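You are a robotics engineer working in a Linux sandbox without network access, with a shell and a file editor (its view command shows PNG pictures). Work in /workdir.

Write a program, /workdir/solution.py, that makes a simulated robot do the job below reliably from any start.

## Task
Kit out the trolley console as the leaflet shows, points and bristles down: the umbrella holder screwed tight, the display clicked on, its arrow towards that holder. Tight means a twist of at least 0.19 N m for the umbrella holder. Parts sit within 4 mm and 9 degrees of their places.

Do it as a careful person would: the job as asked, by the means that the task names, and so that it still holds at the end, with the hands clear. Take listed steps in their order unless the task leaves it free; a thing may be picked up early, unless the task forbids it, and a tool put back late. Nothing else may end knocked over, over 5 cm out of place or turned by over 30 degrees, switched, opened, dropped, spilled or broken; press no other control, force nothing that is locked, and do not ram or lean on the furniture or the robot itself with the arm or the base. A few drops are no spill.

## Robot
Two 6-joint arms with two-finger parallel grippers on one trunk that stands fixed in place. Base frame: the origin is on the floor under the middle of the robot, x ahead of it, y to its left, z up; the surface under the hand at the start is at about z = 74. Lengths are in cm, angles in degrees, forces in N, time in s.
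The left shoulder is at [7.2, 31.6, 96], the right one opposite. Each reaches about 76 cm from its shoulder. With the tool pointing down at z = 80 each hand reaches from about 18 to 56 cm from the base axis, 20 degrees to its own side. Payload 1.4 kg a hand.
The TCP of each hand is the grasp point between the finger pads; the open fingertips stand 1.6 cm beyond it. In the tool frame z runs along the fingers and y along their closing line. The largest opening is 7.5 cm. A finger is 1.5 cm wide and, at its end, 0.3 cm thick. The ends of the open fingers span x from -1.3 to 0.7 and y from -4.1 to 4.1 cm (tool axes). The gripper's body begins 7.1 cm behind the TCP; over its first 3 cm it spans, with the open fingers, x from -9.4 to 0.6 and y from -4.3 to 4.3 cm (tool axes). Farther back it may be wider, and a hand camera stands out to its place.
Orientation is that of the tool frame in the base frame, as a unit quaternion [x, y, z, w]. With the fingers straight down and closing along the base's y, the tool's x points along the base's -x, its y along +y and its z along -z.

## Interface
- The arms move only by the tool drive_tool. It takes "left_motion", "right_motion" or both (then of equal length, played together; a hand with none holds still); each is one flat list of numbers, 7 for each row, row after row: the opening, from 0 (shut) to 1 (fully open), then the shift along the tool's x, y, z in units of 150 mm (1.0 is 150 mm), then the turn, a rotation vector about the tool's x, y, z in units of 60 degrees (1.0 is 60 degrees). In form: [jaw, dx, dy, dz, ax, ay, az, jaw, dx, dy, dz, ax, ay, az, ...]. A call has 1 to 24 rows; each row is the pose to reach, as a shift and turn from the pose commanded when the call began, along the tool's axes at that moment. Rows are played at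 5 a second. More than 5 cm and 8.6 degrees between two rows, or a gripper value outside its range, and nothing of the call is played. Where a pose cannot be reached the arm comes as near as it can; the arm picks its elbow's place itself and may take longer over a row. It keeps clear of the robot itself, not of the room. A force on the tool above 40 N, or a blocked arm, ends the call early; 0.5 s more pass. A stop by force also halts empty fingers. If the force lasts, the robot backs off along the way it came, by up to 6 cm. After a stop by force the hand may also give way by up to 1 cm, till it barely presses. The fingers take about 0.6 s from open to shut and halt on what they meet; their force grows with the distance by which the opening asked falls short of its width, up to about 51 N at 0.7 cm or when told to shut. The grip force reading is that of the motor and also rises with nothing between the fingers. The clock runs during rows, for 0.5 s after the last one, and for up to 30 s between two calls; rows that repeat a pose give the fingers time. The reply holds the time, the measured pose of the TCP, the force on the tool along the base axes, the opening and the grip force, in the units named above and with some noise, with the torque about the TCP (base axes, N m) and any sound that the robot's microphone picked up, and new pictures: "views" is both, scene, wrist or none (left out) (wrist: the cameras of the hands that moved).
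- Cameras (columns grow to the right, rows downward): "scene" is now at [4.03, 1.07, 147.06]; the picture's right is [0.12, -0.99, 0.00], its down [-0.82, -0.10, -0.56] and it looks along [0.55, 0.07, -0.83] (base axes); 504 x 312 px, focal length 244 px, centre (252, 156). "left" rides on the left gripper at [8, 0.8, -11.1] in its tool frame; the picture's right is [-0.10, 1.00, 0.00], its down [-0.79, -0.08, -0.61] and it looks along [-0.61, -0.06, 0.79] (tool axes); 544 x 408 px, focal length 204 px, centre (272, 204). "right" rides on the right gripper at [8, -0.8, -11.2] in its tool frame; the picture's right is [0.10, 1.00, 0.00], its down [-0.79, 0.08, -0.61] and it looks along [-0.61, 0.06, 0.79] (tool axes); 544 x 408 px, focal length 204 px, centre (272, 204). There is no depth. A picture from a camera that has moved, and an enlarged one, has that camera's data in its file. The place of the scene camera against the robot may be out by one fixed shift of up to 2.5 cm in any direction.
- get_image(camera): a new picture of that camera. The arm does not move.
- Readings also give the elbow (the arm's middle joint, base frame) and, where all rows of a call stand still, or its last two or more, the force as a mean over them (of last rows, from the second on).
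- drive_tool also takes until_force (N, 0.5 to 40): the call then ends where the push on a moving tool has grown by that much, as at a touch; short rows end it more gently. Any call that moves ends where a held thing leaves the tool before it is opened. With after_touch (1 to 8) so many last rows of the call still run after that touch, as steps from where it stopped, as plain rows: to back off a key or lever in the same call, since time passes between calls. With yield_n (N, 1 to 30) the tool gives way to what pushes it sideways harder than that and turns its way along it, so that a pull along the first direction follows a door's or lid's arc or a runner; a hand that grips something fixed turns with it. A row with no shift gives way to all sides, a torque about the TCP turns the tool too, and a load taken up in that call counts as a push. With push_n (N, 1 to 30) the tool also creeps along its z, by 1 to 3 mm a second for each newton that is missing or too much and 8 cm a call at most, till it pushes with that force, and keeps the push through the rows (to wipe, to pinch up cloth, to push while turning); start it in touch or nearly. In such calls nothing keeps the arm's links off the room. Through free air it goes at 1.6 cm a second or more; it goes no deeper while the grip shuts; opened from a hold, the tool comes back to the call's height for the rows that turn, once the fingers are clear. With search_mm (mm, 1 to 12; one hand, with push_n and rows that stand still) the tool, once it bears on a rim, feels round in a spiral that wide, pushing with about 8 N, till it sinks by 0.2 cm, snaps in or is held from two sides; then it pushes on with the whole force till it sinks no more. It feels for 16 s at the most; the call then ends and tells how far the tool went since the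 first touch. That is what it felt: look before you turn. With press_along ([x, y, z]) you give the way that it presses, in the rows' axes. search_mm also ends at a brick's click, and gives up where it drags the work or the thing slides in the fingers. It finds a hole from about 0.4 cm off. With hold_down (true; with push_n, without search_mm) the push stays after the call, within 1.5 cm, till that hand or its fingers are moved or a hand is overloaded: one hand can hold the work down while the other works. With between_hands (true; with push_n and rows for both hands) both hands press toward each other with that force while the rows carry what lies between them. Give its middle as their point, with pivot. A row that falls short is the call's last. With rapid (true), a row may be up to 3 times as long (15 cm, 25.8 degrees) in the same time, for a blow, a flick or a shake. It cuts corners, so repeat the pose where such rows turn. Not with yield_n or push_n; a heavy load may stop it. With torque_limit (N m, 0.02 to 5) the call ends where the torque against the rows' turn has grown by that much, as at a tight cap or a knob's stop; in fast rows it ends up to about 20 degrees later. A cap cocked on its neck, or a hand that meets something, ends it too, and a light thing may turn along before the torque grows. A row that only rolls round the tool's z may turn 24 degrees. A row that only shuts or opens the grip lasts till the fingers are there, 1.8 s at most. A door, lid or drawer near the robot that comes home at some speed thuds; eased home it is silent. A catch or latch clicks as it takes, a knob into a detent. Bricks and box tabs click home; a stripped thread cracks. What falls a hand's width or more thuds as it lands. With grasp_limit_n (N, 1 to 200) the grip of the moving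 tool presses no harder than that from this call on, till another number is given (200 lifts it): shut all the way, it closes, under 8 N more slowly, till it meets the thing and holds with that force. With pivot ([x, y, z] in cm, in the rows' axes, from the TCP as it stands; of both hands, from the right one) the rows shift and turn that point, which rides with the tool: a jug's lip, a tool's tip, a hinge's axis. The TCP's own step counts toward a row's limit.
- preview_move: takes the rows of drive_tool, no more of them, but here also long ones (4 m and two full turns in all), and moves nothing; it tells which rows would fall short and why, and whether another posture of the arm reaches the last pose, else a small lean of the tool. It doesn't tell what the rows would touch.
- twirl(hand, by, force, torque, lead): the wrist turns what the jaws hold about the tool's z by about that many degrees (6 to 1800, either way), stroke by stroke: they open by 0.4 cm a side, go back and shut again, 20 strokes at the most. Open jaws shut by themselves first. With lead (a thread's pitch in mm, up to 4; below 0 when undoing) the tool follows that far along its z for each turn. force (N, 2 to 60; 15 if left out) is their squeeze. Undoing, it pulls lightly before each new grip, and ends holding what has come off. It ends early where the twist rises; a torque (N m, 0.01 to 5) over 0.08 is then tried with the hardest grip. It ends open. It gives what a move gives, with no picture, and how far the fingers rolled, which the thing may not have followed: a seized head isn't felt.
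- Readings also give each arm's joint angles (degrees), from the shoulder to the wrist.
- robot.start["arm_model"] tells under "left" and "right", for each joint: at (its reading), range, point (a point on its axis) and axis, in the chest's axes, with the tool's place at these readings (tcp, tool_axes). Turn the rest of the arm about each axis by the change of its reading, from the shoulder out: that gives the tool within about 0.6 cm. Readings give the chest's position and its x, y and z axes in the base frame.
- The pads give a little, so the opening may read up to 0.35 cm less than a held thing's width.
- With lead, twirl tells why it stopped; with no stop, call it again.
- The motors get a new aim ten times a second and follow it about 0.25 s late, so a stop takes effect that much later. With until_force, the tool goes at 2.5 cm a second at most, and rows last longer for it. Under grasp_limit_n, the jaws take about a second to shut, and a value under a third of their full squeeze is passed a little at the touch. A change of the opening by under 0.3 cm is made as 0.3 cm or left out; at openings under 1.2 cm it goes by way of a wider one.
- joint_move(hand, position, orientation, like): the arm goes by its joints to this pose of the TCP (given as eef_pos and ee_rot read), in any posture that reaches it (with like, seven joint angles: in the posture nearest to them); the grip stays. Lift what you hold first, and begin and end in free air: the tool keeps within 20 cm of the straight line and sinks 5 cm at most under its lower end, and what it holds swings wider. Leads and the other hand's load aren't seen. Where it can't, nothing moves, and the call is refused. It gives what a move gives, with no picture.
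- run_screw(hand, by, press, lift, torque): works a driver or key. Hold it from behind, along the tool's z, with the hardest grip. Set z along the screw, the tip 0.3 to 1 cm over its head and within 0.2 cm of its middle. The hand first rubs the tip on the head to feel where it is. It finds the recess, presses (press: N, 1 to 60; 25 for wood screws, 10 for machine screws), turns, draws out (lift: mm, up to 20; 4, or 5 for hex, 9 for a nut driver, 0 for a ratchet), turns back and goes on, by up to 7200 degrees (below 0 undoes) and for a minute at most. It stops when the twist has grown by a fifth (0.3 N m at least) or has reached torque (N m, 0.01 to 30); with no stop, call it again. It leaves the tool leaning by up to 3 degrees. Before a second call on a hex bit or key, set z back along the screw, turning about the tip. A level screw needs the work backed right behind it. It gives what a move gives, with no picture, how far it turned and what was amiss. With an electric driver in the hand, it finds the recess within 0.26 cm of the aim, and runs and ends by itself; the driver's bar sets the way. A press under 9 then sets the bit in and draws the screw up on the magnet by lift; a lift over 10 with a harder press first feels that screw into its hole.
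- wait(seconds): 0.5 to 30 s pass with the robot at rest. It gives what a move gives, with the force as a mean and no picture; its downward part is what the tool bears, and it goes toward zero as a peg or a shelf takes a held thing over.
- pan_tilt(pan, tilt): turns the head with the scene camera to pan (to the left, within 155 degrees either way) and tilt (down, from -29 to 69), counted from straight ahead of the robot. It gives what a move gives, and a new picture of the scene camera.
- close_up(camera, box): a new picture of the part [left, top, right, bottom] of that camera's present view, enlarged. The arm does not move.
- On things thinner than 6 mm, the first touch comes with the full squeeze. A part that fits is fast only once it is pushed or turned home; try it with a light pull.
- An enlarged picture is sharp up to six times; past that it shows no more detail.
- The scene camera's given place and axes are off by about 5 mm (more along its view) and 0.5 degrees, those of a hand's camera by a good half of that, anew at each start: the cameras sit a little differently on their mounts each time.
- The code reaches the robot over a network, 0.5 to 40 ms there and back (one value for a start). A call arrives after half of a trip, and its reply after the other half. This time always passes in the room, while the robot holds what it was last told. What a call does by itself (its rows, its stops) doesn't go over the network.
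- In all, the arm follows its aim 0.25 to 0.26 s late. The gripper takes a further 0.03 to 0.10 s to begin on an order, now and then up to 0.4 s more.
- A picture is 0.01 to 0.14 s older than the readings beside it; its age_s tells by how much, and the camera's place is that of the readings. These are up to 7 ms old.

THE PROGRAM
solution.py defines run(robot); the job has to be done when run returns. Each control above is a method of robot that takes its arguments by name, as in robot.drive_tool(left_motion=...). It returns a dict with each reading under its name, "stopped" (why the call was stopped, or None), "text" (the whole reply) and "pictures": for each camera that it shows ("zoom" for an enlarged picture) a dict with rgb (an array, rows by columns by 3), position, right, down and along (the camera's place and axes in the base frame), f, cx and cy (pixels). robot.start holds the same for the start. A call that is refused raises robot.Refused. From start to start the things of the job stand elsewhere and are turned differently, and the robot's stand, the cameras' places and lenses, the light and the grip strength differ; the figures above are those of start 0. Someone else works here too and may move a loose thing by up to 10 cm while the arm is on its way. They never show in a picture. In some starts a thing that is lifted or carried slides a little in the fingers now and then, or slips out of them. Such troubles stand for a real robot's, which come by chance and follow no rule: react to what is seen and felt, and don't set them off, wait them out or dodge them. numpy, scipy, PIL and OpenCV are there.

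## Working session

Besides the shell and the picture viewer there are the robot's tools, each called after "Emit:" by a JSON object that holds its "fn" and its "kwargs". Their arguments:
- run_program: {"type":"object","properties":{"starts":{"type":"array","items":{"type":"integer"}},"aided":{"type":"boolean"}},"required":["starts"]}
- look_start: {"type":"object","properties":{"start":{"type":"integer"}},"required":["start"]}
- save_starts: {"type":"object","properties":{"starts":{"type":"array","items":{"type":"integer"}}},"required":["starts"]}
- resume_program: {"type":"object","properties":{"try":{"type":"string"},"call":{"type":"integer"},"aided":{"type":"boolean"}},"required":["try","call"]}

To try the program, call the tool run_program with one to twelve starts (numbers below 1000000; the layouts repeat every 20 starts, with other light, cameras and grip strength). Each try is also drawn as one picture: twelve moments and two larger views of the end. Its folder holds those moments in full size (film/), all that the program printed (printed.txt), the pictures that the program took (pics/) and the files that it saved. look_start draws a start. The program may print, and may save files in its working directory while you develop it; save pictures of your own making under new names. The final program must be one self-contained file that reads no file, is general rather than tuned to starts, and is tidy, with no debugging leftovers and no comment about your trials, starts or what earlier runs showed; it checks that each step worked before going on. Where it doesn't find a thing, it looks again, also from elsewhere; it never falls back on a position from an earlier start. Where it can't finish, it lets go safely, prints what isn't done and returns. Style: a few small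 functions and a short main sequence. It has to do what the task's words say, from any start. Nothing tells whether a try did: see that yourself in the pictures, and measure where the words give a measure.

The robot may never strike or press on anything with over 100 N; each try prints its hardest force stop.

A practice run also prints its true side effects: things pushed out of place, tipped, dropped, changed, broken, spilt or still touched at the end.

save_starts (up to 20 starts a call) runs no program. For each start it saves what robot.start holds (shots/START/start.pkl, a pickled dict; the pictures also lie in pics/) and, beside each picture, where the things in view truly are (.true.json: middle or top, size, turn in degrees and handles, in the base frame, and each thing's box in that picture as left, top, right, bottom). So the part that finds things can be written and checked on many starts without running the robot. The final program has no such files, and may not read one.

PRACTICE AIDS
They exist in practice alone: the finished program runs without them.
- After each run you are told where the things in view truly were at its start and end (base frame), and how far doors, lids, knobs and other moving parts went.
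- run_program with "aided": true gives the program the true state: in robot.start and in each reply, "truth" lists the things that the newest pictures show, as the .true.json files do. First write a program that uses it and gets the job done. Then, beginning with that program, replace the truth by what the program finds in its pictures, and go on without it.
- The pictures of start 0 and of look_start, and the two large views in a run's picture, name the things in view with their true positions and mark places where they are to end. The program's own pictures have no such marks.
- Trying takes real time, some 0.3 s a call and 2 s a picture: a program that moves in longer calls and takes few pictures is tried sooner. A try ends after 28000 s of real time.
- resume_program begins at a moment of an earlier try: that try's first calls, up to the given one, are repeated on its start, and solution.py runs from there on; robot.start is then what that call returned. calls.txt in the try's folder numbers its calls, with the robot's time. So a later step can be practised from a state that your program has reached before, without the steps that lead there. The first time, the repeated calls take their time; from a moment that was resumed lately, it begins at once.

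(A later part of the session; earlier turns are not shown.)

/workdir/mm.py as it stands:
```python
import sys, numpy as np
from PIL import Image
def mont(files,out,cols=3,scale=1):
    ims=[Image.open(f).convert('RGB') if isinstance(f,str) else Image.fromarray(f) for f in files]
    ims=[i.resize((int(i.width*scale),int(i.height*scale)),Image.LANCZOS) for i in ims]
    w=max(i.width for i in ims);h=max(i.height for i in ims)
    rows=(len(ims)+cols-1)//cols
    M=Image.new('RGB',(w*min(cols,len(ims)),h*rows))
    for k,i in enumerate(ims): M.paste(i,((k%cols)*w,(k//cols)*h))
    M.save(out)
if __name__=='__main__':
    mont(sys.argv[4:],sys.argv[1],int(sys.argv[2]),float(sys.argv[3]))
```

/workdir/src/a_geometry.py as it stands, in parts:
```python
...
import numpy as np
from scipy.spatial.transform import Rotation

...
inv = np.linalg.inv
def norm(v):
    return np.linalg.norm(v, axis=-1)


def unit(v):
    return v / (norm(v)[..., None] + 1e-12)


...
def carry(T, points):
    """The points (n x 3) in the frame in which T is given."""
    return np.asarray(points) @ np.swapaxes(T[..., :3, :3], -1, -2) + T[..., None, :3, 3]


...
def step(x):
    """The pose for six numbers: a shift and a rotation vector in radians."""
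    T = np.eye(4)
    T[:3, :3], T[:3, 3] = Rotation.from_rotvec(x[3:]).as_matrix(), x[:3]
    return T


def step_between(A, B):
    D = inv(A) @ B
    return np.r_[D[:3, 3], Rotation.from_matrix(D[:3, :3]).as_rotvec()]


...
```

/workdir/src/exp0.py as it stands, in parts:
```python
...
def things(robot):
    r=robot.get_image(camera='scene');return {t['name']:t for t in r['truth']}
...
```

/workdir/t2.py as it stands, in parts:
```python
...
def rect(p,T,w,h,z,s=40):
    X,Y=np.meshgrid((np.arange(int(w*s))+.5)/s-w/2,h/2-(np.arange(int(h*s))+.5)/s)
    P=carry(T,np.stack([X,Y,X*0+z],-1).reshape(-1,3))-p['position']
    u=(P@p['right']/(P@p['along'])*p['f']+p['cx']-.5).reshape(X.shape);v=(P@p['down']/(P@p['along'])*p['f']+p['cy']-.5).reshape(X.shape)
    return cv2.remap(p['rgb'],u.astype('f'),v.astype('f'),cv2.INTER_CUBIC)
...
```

View /workdir/pics/a.png

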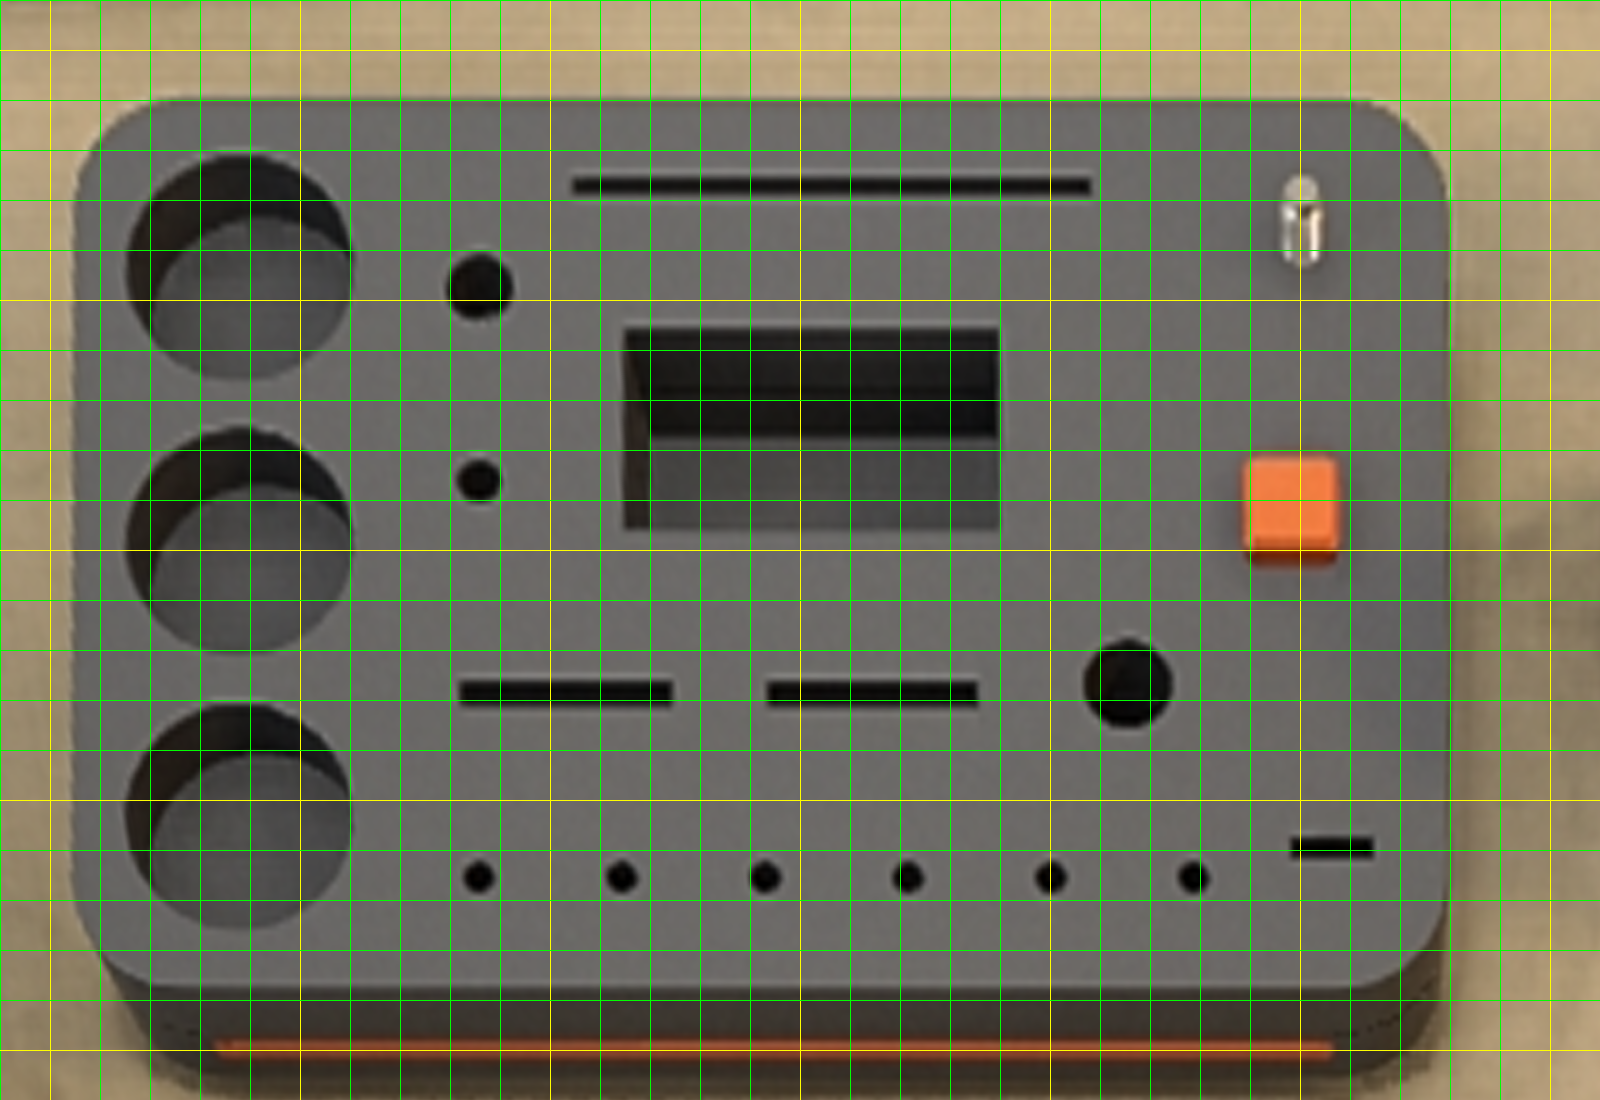

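```bash
cd /workdir; sed -i 's/^from scipy.spatial.transform import Rotation/from scipy.spatial import ConvexHull\nfrom scipy.spatial.transform import Rotation/' src/a_geometry.py
cat > src/b_shapes.py <<'E'


# ---------------------------------------------------------------- shapes, built from convex solids

def tints(rgb):
    """Brightness and two measures of colour that shading leaves alone."""
    r, g, b = np.moveaxis(np.asarray(rgb, np.float32), -1, 0)
    total = r + g + b + 60
    return np.stack([0.3 * r + 0.59 * g + 0.11 * b + 20, 4 * (r - g) / total, 4 * (g - b) / total], -1)


class Solid:
    """A convex piece in one colour; one without a colour only hides things or is in the way."""

    def __init__(self, points, colour=None):
        hull = ConvexHull(points)
        self.points = hull.points[hull.vertices]
        self.middle = (self.points.min(0) + self.points.max(0)) / 2
        self.radius = norm(self.points - self.middle).max()
        self.tint = np.full(3, np.nan) if colour is None else tints(colour)
        self.planes, plane_of = np.unique(hull.equations.round(5) + 0.0, axis=0, return_inverse=True)
        ends = np.stack([np.roll(hull.simplices, -1, 1), np.roll(hull.simplices, -2, 1)], -1).reshape(-1, 2)
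        sides = np.stack([np.repeat(plane_of, 3), plane_of[hull.neighbors].ravel()], -1)
        ends, sides = hull.points[ends[sides[:, 0] < sides[:, 1]]], sides[sides[:, 0] < sides[:, 1]]
        cuts = np.ceil(norm(ends[:, 1] - ends[:, 0]) / 0.15).astype(int)
        self.edge_sides = np.repeat(sides, cuts, 0)
        self.edge_runs = np.repeat((ends[:, 1] - ends[:, 0]) / cuts[:, None], cuts, 0)
        counts = np.arange(cuts.sum()) - np.repeat(np.cumsum(cuts) - cuts, cuts) + 0.5
        self.edge_points = np.repeat(ends[:, 0], cuts, 0) + counts[:, None] * self.edge_runs

    def outline(self, eye):
        """Points of the outline as seen from the eye, their edges, and the outward directions."""
        facing = self.planes @ np.r_[eye, 1] > 0
        on = facing[self.edge_sides[:, 0]] != facing[self.edge_sides[:, 1]]
        points, runs = self.edge_points[on], self.edge_runs[on]
        outward = np.cross(points - eye, runs)
        return points, runs, outward * np.sign(outward @ (eye - self.points.mean(0)))[:, None]

    def depth(self, eye, rays):
        """How far unit rays from the eye run before they meet the solid."""
        depth = np.full(len(rays), np.inf)
        near = norm(self.middle - eye) ** 2 - (rays @ (self.middle - eye)) ** 2 < self.radius ** 2
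        if near.any():
            slope = rays[near] @ self.planes[:, :3].T + 1e-12
            cut = -(self.planes @ np.r_[eye, 1]) / slope
            enter, leave = np.where(slope < 0, cut, -np.inf).max(1), np.where(slope > 0, cut, np.inf).min(1)
            depth[near] = np.where((enter < leave) & (enter > 0), enter, np.inf)
        return depth

    def distance(self, points, most):
        """Roughly how far points lie outside the solid, counted up to `most`."""
        distance = np.full(len(points), float(most))
        near = ((points > self.points.min(0) - most) & (points < self.points.max(0) + most)).all(1)
        distance[near] = (points[near] @ self.planes[:, :3].T + self.planes[:, 3]).max(1, initial=-np.inf)
        return np.minimum(distance, most)


def turned(profile, colour=None, at=(0, 0), sides=24):
    """A round solid from (radius, height) pairs."""
    a = np.linspace(0, 2 * np.pi, sides, endpoint=False)
    return Solid(np.vstack([np.c_[at[0] + r * np.cos(a), at[1] + r * np.sin(a), z + 0 * a] for r, z in profile]), colour)


def rod(width, low, high, colour=None, at=(0, 0), sides=24):
    return turned([(width / 2, low), (width / 2, high)], colour, at, sides)


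def slab(long, wide, low, high, colour=None, at=(0, 0), corner=0.0):
    """A box with rounded upright edges."""
    a = np.radians(np.concatenate([np.linspace(0.1, 89.9, 8) + 90 * k for k in range(4)]))
    x = at[0] + corner * np.cos(a) + np.sign(np.cos(a)) * (long / 2 - corner)
    y = at[1] + corner * np.sin(a) + np.sign(np.sin(a)) * (wide / 2 - corner)
    return Solid(np.vstack([np.c_[x, y, z + 0 * a] for z in (low, high)]), colour)


def disc(width, thick, height, colour):
    """A disc that stands on its rim."""
    return Solid(carry(pose([0, 0, height], roll=90), rod(width, -thick / 2, thick / 2, sides=36).points), colour)


class Thing:
    """Solids that move together; the pose is kept relative to what the thing stands on or is held by."""

    def __init__(self, name, solids, local=None, parent=None):
        self.name, self.solids, self.local, self.parent = name, solids, local, parent

    @property
    def pose(self):
        return self.local if self.parent is None else self.parent.pose @ self.local

    @pose.setter
    def pose(self, T):
        self.local = T if self.parent is None else inv(self.parent.pose) @ T

    def attach(self, parent):
        T = self.pose
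        self.parent = parent
        self.pose = T
E
cat > src/c_kit.py <<'E'


# ---------------------------------------------------------------- the kit

GREY, DARK, BLACK, WHITE, STEEL = (100, 100, 106), (55, 54, 56), (22, 22, 24), (225, 220, 215), (150, 145, 145)
WOOD, WOOD_SIDE, TABLE_TOP = (170, 120, 80), (105, 72, 42), (175, 155, 118)
ORANGE, YELLOW, GOLD, RED = (245, 115, 50), (235, 210, 50), (215, 165, 35), (185, 35, 30)
PINK, GREEN, BLUE, SCREEN = (215, 50, 95), (35, 100, 55), (45, 80, 165), (200, 205, 160)
DECK, BLOCK_TOP = 3.6, 2.4
TEE_HOLES = [(-5.5 + 2.8 * k, -6.6) for k in range(6)]


def console_solids():
    flat = DECK, DECK + 0.004
    holes = [(1.35, (-5.5, 5.0)), (0.9, (-5.5, 1.2)), (1.76, (7.2, -2.8))] + [(0.66, at) for at in TEE_HOLES]
    slots = [(10.2, 0.38, (1.4, 7.0)), (4.2, 0.53, (-3.8, -3.0)), (4.2, 0.53, (2.2, -3.0)), (1.64, 0.42, (11.2, -6.0))]
    return ([slab(27, 17.5, 0, DECK - 0.01, DARK, corner=2.2), slab(27, 17.5, DECK - 0.01, DECK, GREY, corner=2.2),
             slab(1.85, 1.85, DECK, DECK + 0.45, ORANGE, (10.4, 0.4), 0.2), rod(0.8, DECK, 4.9, STEEL, (10.6, 5.8)),
             slab(7.4, 4.0, *flat, BLACK, (1.0, 2.2)), slab(22, 0.2, 0.7, 1.3, ORANGE, (0, -8.7))]
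            + [rod(4.5, *flat, BLACK, (-10.2, y), 48) for y in (-5.4, 0, 5.4)]
            + [rod(width, *flat, BLACK, at) for width, at in holes]
            + [slab(long, wide, *flat, BLACK, at) for long, wide, at in slots])


def block_solids():
    return [slab(19, 24, 0, BLOCK_TOP - 0.01, WOOD_SIDE), slab(19, 24, BLOCK_TOP - 0.01, BLOCK_TOP, WOOD)]


def ball(colour):
    return [turned([(2.135 * np.sin(a), 2.135 * (1 - np.cos(a))) for a in np.linspace(0, np.pi, 17)], colour, sides=32)]


def tee(long, colour):
    return [turned([(0.05, 0), (0.23, 0.8), (0.23, long - 0.5)], colour),
            turned([(0.23, long - 1.0), (0.55, long - 0.15), (0.55, long)], colour)]


def chip(colour):
    return [disc(4.0, 0.33, 2.0, colour), disc(2.4, 0.34, 2.0, WHITE)]


def holder():
    return [rod(3.8, 0, 1.2, BLACK), rod(3.2, 1.2, 9.5, STEEL, sides=36), rod(2.7, 9.5, 9.505, BLACK, sides=36)]


def display():
    return [slab(4.4, 4.4, 0, 1.65, BLACK, corner=0.7), slab(3.4, 3.4, 1.65, 1.7, SCREEN)]


def card():
    return [slab(10, 0.18, 0, 11, WHITE), slab(9.9, 0.02, 9.0, 10.9, GREEN, (0, -0.085))]


def finder():
    return ([slab(7.2, 3.8, 0, 9.8, WHITE, corner=0.8), slab(5.2, 0.1, 3.0, 7.8, BLACK, (0, -1.87))]
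            + [rod(2.4, 9.8, 10.2, BLACK, (x, 0)) for x in (-1.6, 1.6)])


def pen():
    return [rod(1.15, 0, 5.8, WHITE), rod(1.35, 5.6, 9.6, BLUE)]


def pencil():
    return [turned([(0.03, 0), (0.35, 1.2), (0.35, 8.9)], GREEN)]


def cleaner():
    return [rod(1.55, 0, 8.0, GOLD), rod(1.8, 7.0, 9.1, GOLD)]


def fork():
    return [slab(2.2, 0.9, 3.4, 7.6, RED, corner=0.3)] + [slab(0.4, 0.22, 0, 3.4, STEEL, (x, 0)) for x in (-0.5, 0.5)]


def make_parts(gear, tees):
    P = lambda name, solids, block, at, place: Thing(name, solids, pose(at), block)
    return [
        P("umbrella holder", holder(), gear, (5.4, -0.4, 2.4), (10.6, 5.8, DECK)),
        P("display", display(), gear, (5.5, -7.8, 2.4), (10.4, 0.4, DECK)),
        P("orange ball", ball(ORANGE), tees, (0, 7.8, 1.87), (-10.2, 5.4, 2.0)),
        P("yellow ball", ball(YELLOW), tees, (-6.2, 7.8, 1.87), (-10.2, 0, 2.0)),
        P("white ball", ball(WHITE), tees, (6.2, 7.8, 1.87), (-10.2, -5.4, 2.0)),
        P("score card", card(), gear, (3.4, 10.0, 0.4), (1.4, 7.0, 0.8)),
        P("laser finder", finder(), gear, (-4.3, 2.8, 2.4), (1.0, 2.2, 0.8)),
        P("marker pen", pen(), tees, (6.6, -4.5, 0.4), (-5.5, 5.0, 0.8)),
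        P("score pencil", pencil(), tees, (2.2, -4.5, 0.4), (-5.5, 1.2, 0.8)),
        P("blue chip", chip(BLUE), tees, (-4.5, 1.0, 0.4), (2.2, -3.0, 2.0)),
        P("red chip", chip(RED), tees, (4.5, 1.0, 0.4), (-3.8, -3.0, 2.0)),
        P("groove cleaner", cleaner(), gear, (-0.5, -8.8, 0.4), (7.2, -2.8, 0.8)),
        P("pitch fork", fork(), gear, (-5.5, -8.8, 0.4), (11.2, -6.0, 0.8)),
        P("short tee 1", tee(5.4, PINK), tees, (-2.2, -9.0, 0.4), (*TEE_HOLES[5], 0.8)),
        P("short tee 2", tee(5.4, PINK), tees, (-6.6, -4.5, 0.4), (*TEE_HOLES[4], 0.8)),
        P("long tee 1", tee(7.0, WHITE), tees, (6.6, -9.0, 0.4), (*TEE_HOLES[3], 0.8)),
        P("long tee 2", tee(7.0, WHITE), tees, (2.2, -9.0, 0.4), (*TEE_HOLES[2], 0.8)),
        P("long tee 3", tee(7.0, WHITE), tees, (-6.6, -9.0, 0.4), (*TEE_HOLES[1], 0.8)),
        P("long tee 4", tee(7.0, WHITE), tees, (-2.2, -4.5, 0.4), (*TEE_HOLES[0], 0.8))]


def gripper_solids(opening):
    section = [(1.6, -0.4, 0.3, 0.25), (0, -0.9, 0.6, 0.5), (-7.1, -4.5, 0.6, 2.6)]
    fingers = [Solid([(x, s * (opening / 2 + y), z) for z, back, front, thick in section for x in (back, front) for y in (0, thick)])
               for s in (-1, 1)]
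    return fingers + [slab(10, 10, -10.1, -7.1, at=(-4.4, 0)), rod(7, -20, -10, at=(-4.4, 0))]
E
cat > src/d_vision.py <<'E'


# ---------------------------------------------------------------- fitting shapes to the edges in pictures

def given_pose(picture):
    T = np.eye(4)
    axes = np.c_[picture["right"], picture["down"], picture["along"]]
    T[:3, :3], T[:3, 3] = Rotation.from_matrix(axes).as_matrix(), picture["position"]
    return T


class View:
    """A picture, with the pose that its camera is believed to have."""

    def __init__(self, picture, camera):
        self.rgb, self.camera, self.f = picture["rgb"], camera, picture["f"]
        self.centre = np.array([picture["cx"], picture["cy"]]) - 0.5
        self.size = np.array(self.rgb.shape[1::-1])
        self.tints, self.slope_maps = tints(self.rgb), {}

    def pixels(self, points):
        p = carry(inv(self.camera), points)
        return p[..., :2] / np.maximum(p[..., 2:], 1e-3) * self.f + self.centre

    def rays(self, pixels):
        return unit(np.c_[(pixels - self.centre) / self.f, np.ones(len(pixels))]) @ self.camera[:3, :3].T

    def shows(self, pixels, border=3):
        return ((pixels > border) & (pixels < self.size - 1 - border)).all(-1)

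    def slopes(self, pixels, blur):
        """The change of the tints along the picture's columns and rows."""
        if blur not in self.slope_maps:
            soft = cv2.GaussianBlur(self.tints, (0, 0), blur)
            scale = np.full_like(soft, 1.25 * np.hypot(blur, 1))
            scale[..., 0] /= cv2.GaussianBlur(soft[..., 0], (0, 0), 6 + 2 * blur)
            self.slope_maps[blur] = [cv2.Sobel(soft, -1, d, 1 - d, ksize=1) * scale for d in (1, 0)]
        pixels = np.clip(pixels, -9, 9999).astype(np.float32)
        return [cv2.remap(m, pixels, None, cv2.INTER_LINEAR) for m in self.slope_maps[blur]]

    def first_met(self, pixels, things):
        """The solid that each pixel shows, and its tint."""
        rays, nearest = self.rays(pixels), np.full(len(pixels), np.inf)
        met, tint = np.zeros(len(pixels), np.int64), np.tile(tints(TABLE_TOP), (len(pixels), 1))
        for thing in things:
            T = inv(thing.pose)
            eye, own_rays = (T @ self.camera)[:3, 3], rays @ T[:3, :3].T
            for solid in thing.solids:
                depth = solid.depth(eye, own_rays)
                nearer = depth < nearest
                nearest[nearer], met[nearer], tint[nearer] = depth[nearer], id(solid), solid.tint
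        return met, tint


class Edges:
    """The points at which a view should show edges of some things, and what lies on both sides."""

    def __init__(self, view, things, others, spacing=4.0):
        self.view = view
        found = []
        for number, thing in enumerate(things):
            T = thing.pose
            for solid in thing.solids:
                points, runs, outward = solid.outline((inv(T) @ view.camera)[:3, 3])
                pixels = view.pixels(carry(T, points))
                length = norm(view.pixels(carry(T, points + runs)) - pixels) * view.shows(pixels)
                keep = np.diff(np.floor(np.cumsum(length) / spacing + 0.5), prepend=0) > 0
                found.append((carry(T, points[keep]), outward[keep] @ T[:3, :3].T,
                              np.full(keep.sum(), id(solid)), np.full(keep.sum(), number)))
        points, outward, solid, owner = (np.concatenate(column) for column in zip(*found))
        normals, pixels, n = unit(outward @ view.camera[:3, :2]), view.pixels(points), len(points)
        met, tint = view.first_met(np.vstack([pixels - 0.8 * normals, pixels + 2 * normals]), [*things, *others])
        change = np.c_[np.log(tint[n:, 0] / tint[:n, 0]), tint[n:, 1:] - tint[:n, 1:]]
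        keep = (met[:n] == solid) & (norm(change) > 0.1)
        self.points, self.normals, self.owner, self.solid = points[keep], normals[keep], owner[keep], solid[keep]
        self.change = change[keep]

    def strength(self, pixels, blur):
        """How well the picture shows the expected edges at these pixels (any number of tries x edges)."""
        along_x, along_y = self.view.slopes(pixels, blur)
        normals, change = self.normals.astype(np.float32), self.change.astype(np.float32)
        slope = along_x * normals[:, :1] + along_y * normals[:, 1:]
        bright = slope[..., 0] * np.where(change[:, 0] < 0, -1, 1).astype(np.float32)
        bright = np.maximum(bright, -bright * np.clip(1.6 - 1.6 * abs(change[:, 0]), 0, 1))
        hue = change[:, 1:] / np.maximum(norm(change[:, 1:]), 0.4)[:, None]
        colour = slope[..., 1] * hue[:, 0] + slope[..., 2] * hue[:, 1]
        return np.maximum(np.hypot(bright, np.maximum(colour, 0)) + np.minimum(colour, 0), 0)

    def score(self, motions, blur):
        """The share of the edges that is seen, for each of many motions of the things."""
        strength = self.strength(self.view.pixels(carry(motions, self.points)), blur)
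        return (strength ** 2 / (strength ** 2 + 0.2 ** 2)).sum(1) / max(len(self.points), 1)

    def offsets(self, motion, reach):
        """How many pixels outward the likeliest edge lies from each point, and how clear it is."""
        steps = np.arange(-np.ceil(reach) - 1, np.ceil(reach) + 2)
        pixels = self.view.pixels(carry(motion, self.points)) + steps[:, None, None] * self.normals
        s = self.strength(pixels, 1.0 if reach < 12 else 2.0)
        peaks = np.where((s[1:-1] > s[:-2]) & (s[1:-1] >= s[2:]), s[1:-1], 0)
        clear = peaks ** 2 / (peaks ** 2 + 0.12 ** 2)
        best = (peaks / (peaks + 0.5) * np.exp(-(steps[1:-1, None] / reach) ** 2)).argmax(0)
        each = np.arange(len(best))
        before, at, after = s[best, each], s[best + 1, each], s[best + 2, each]
        between = np.clip((after - before) / np.maximum(2 * (2 * at - before - after), 1e-6), -0.5, 0.5)
        return steps[best + 1] + between, clear[best, each]

    def leverage(self, motion, frame):
        """By how many pixels each edge moves outward for a small step of the frame."""
        points = carry(motion, self.points)
        p = carry(inv(self.view.camera), points)
        way = np.c_[self.normals, -(self.normals * p[:, :2]).sum(1) / p[:, 2]] * (self.view.f / p[:, 2:])
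        way = way @ self.view.camera[:3, :3].T @ frame[:3, :3]
        return np.c_[way, np.cross(carry(inv(frame), points), way)]


def spread(shift, turn):
    """The covariance of a step, from deviations in cm and degrees."""
    return np.diag(np.r_[np.ones(3) * shift, np.radians(np.ones(3) * turn)] ** 2 + 1e-10)


class Fit:
    """The motion of some things, about a frame and within a spread, that lays their edges on the pictures' edges."""

    def __init__(self, views, things, others, frame, doubt):
        self.frame, self.trust = frame, inv(doubt)
        self.x, self.seen, self.count, self.doubt = np.zeros(6), 0.0, 0, doubt
        self.edges = self.edges_at(views, things, others, 6.0)
        if self.edges:
            reach = max(self.blur_of(e, doubt) for e in self.edges)
            results = [self.settle(x, min(2.5 * reach, 6 + reach / 2)) for x in self.guesses(doubt, reach)]
            self.x = max(results, key=lambda r: r[1] - 0.002 * r[0] @ self.trust @ r[0])[0]
            self.edges = self.edges_at(views, things, others, 3.0)
        if self.edges:
            self.x, self.seen, self.doubt = self.settle(self.x, 3)
            self.count = sum(len(e.points) for e in self.edges)

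    @property
    def motion(self):
        return self.frame @ step(self.x) @ inv(self.frame)

    def edges_at(self, views, things, others, spacing):
        moved = [Thing(t.name, t.solids, self.motion @ t.pose) for t in things]
        edges = [Edges(view, moved, others, spacing) for view in views]
        for e in edges:
            e.points = carry(inv(self.motion), e.points)
        return [e for e in edges if len(e.points) > 5]

    def blur_of(self, edges, doubt):
        J = edges.leverage(np.eye(4), self.frame)
        return np.sqrt(np.percentile((J @ doubt * J).sum(1), 75))

    def guesses(self, doubt, reach, tries=2500):
        """A few different steps from which to start."""
        if reach < 2.5:
            return [np.zeros(6)]
        xs = 1.2 * np.random.default_rng(0).standard_normal((tries, 6)) @ np.linalg.cholesky(doubt).T
        motions = np.tile(np.eye(4), (tries, 1, 1))
        motions[:, :3, :3], motions[:, :3, 3] = Rotation.from_rotvec(xs[:, 3:]).as_matrix(), xs[:, :3]
        motions = self.frame @ motions @ inv(self.frame)
        score = sum(e.score(motions, 2.0 if self.blur_of(e, doubt) < 12 else 4.0) * len(e.points) for e in self.edges)
        return [np.zeros(6), *xs[np.argsort(-score)[:5]]]

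    def settle(self, x, reach):
        """Gauss-Newton steps with a shrinking search; gives the step, the share of edges seen and the covariance."""
        for reach in [r for r in reach * 0.7 ** np.arange(12) if r > 2.5] + [2.5, 2, 2]:
            frame = self.frame @ step(x)
            motion = frame @ inv(self.frame)
            J = np.vstack([e.leverage(motion, frame) for e in self.edges])
            offset, clear = np.hstack([e.offsets(motion, reach) for e in self.edges])
            change = np.zeros(6)
            for width in (reach, reach / 2, reach / 3):
                weight = 0.5 * clear / (1 + ((offset - J @ change) / width) ** 2) ** 2 / width ** 2
                normal = J.T * weight @ J / 4 + self.trust
                change = np.linalg.solve(normal, J.T * weight @ offset / 4 - self.trust @ x)
            x = step_between(self.frame, frame @ step(change))
        self.agree = clear * np.exp(-((offset - J @ change) / 1.5) ** 2)
        return x, self.agree.mean(), inv(normal)
E
cat > dev.py <<'E'
import glob,pickle,time,collections,sys
for f in sorted(glob.glob('/workdir/src/[a-y]_*.py')): exec(compile(open(f).read(),f,'exec'))
from mm import mont
np.set_printoptions(precision=2,suppress=True,linewidth=170)
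def draw(fit,k=0,s=2):
    e=fit.edges[k];im=cv2.resize(e.view.rgb,None,fx=s,fy=s,interpolation=cv2.INTER_CUBIC)
    off,cl=e.offsets(fit.motion,2)
    for u,o,c in zip(e.view.pixels(carry(fit.motion,e.points)),off,cl):
        cv2.circle(im,tuple(np.round(((u+.5)*s-.5)*16).astype(int)),14,(0,255,0) if c>.3 and abs(o)<1 else (255,0,255),-1,cv2.LINE_AA,4)
    return im
def read_pose(r,side):
    T=np.eye(4);T[:3,:3]=Rotation.from_quat(r[side+'_ee_rot']).as_matrix();T[:3,3]=r[side+'_eef_pos'];return T
E
cat > t4.py <<'E'
from dev import *
out=[];ims=[]
for s in map(int,sys.argv[1:]):
    B,log=pickle.load(open(f'runs/006_start{s}/log.pkl','rb'))
    t0=time.time()
    con=Thing('console',console_solids(),B['console']);gear=Thing('gear',block_solids(),B['gear']);tees=Thing('tee',block_solids(),B['tee'])
    parts=make_parts(gear,tees);al=[con,gear,tees,*parts]
    vs=[View(r['pictures']['zoom'],given_pose(r['pictures']['zoom'])) for n,r in log[1:4]]
    f=Fit(vs,al,[],vs[0].camera,spread(1.5,.5));C=inv(f.motion)@vs[0].camera
    print(s,'scene',round(f.seen,2),C[:3,3]-vs[0].camera[:3,3],np.degrees(f.x[3:]),round(time.time()-t0,2))
    for v in vs: v.camera=C
    for v,b in zip(vs,(con,tees,gear)):
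        g=[b]+[p for p in parts if p.parent is b]
        f=Fit([v],g,[t for t in al if t not in g],b.pose,spread([.2,.2,0],[0,0,1]));b.pose=f.motion@b.pose;ims.append(draw(f))
    sc=[]
    for n,r in log[4:]:
        side=n.split()[0];p=r['pictures'][side];v=View(p,given_pose(p));T=read_pose(r,side);t0=time.time()
        f=Fit([v],al,[Thing('g',gripper_solids(7.5),T)],T@pose([0,0,-8]),spread(1,3))
        sc.append(f.seen);ims.append(draw(f))
        out.append(dict(s=s,side=side,T=T,C=v.camera,Ct=inv(f.motion)@v.camera,seen=f.seen,doubt=f.doubt,n=n,r=r,bases=[b.pose for b in al[:3]]))
    print(np.array(sc),time.time()-t0)
pickle.dump(out,open('fits.pkl','wb'))
mont([ims[i] for i in (0,1,2,4,14,28)],'pics/a.png',2,.85)
E
python3 t4.py 2
```

```text
2 scene 0.75 [ 1.08 -0.03 -1.61] [-0.13  0.77  0.23] 0.77
[0.77 0.74 0.78 0.84 0.83 0.8  0.82 0.73 0.79 0.84 0.75 0.75 0.72 0.78 0.81 0.83 0.82 0.74 0.81 0.76 0.72 0.74 0.77 0.76 0.65 0.68 0.61 0.72] 0.1455521583557129
```

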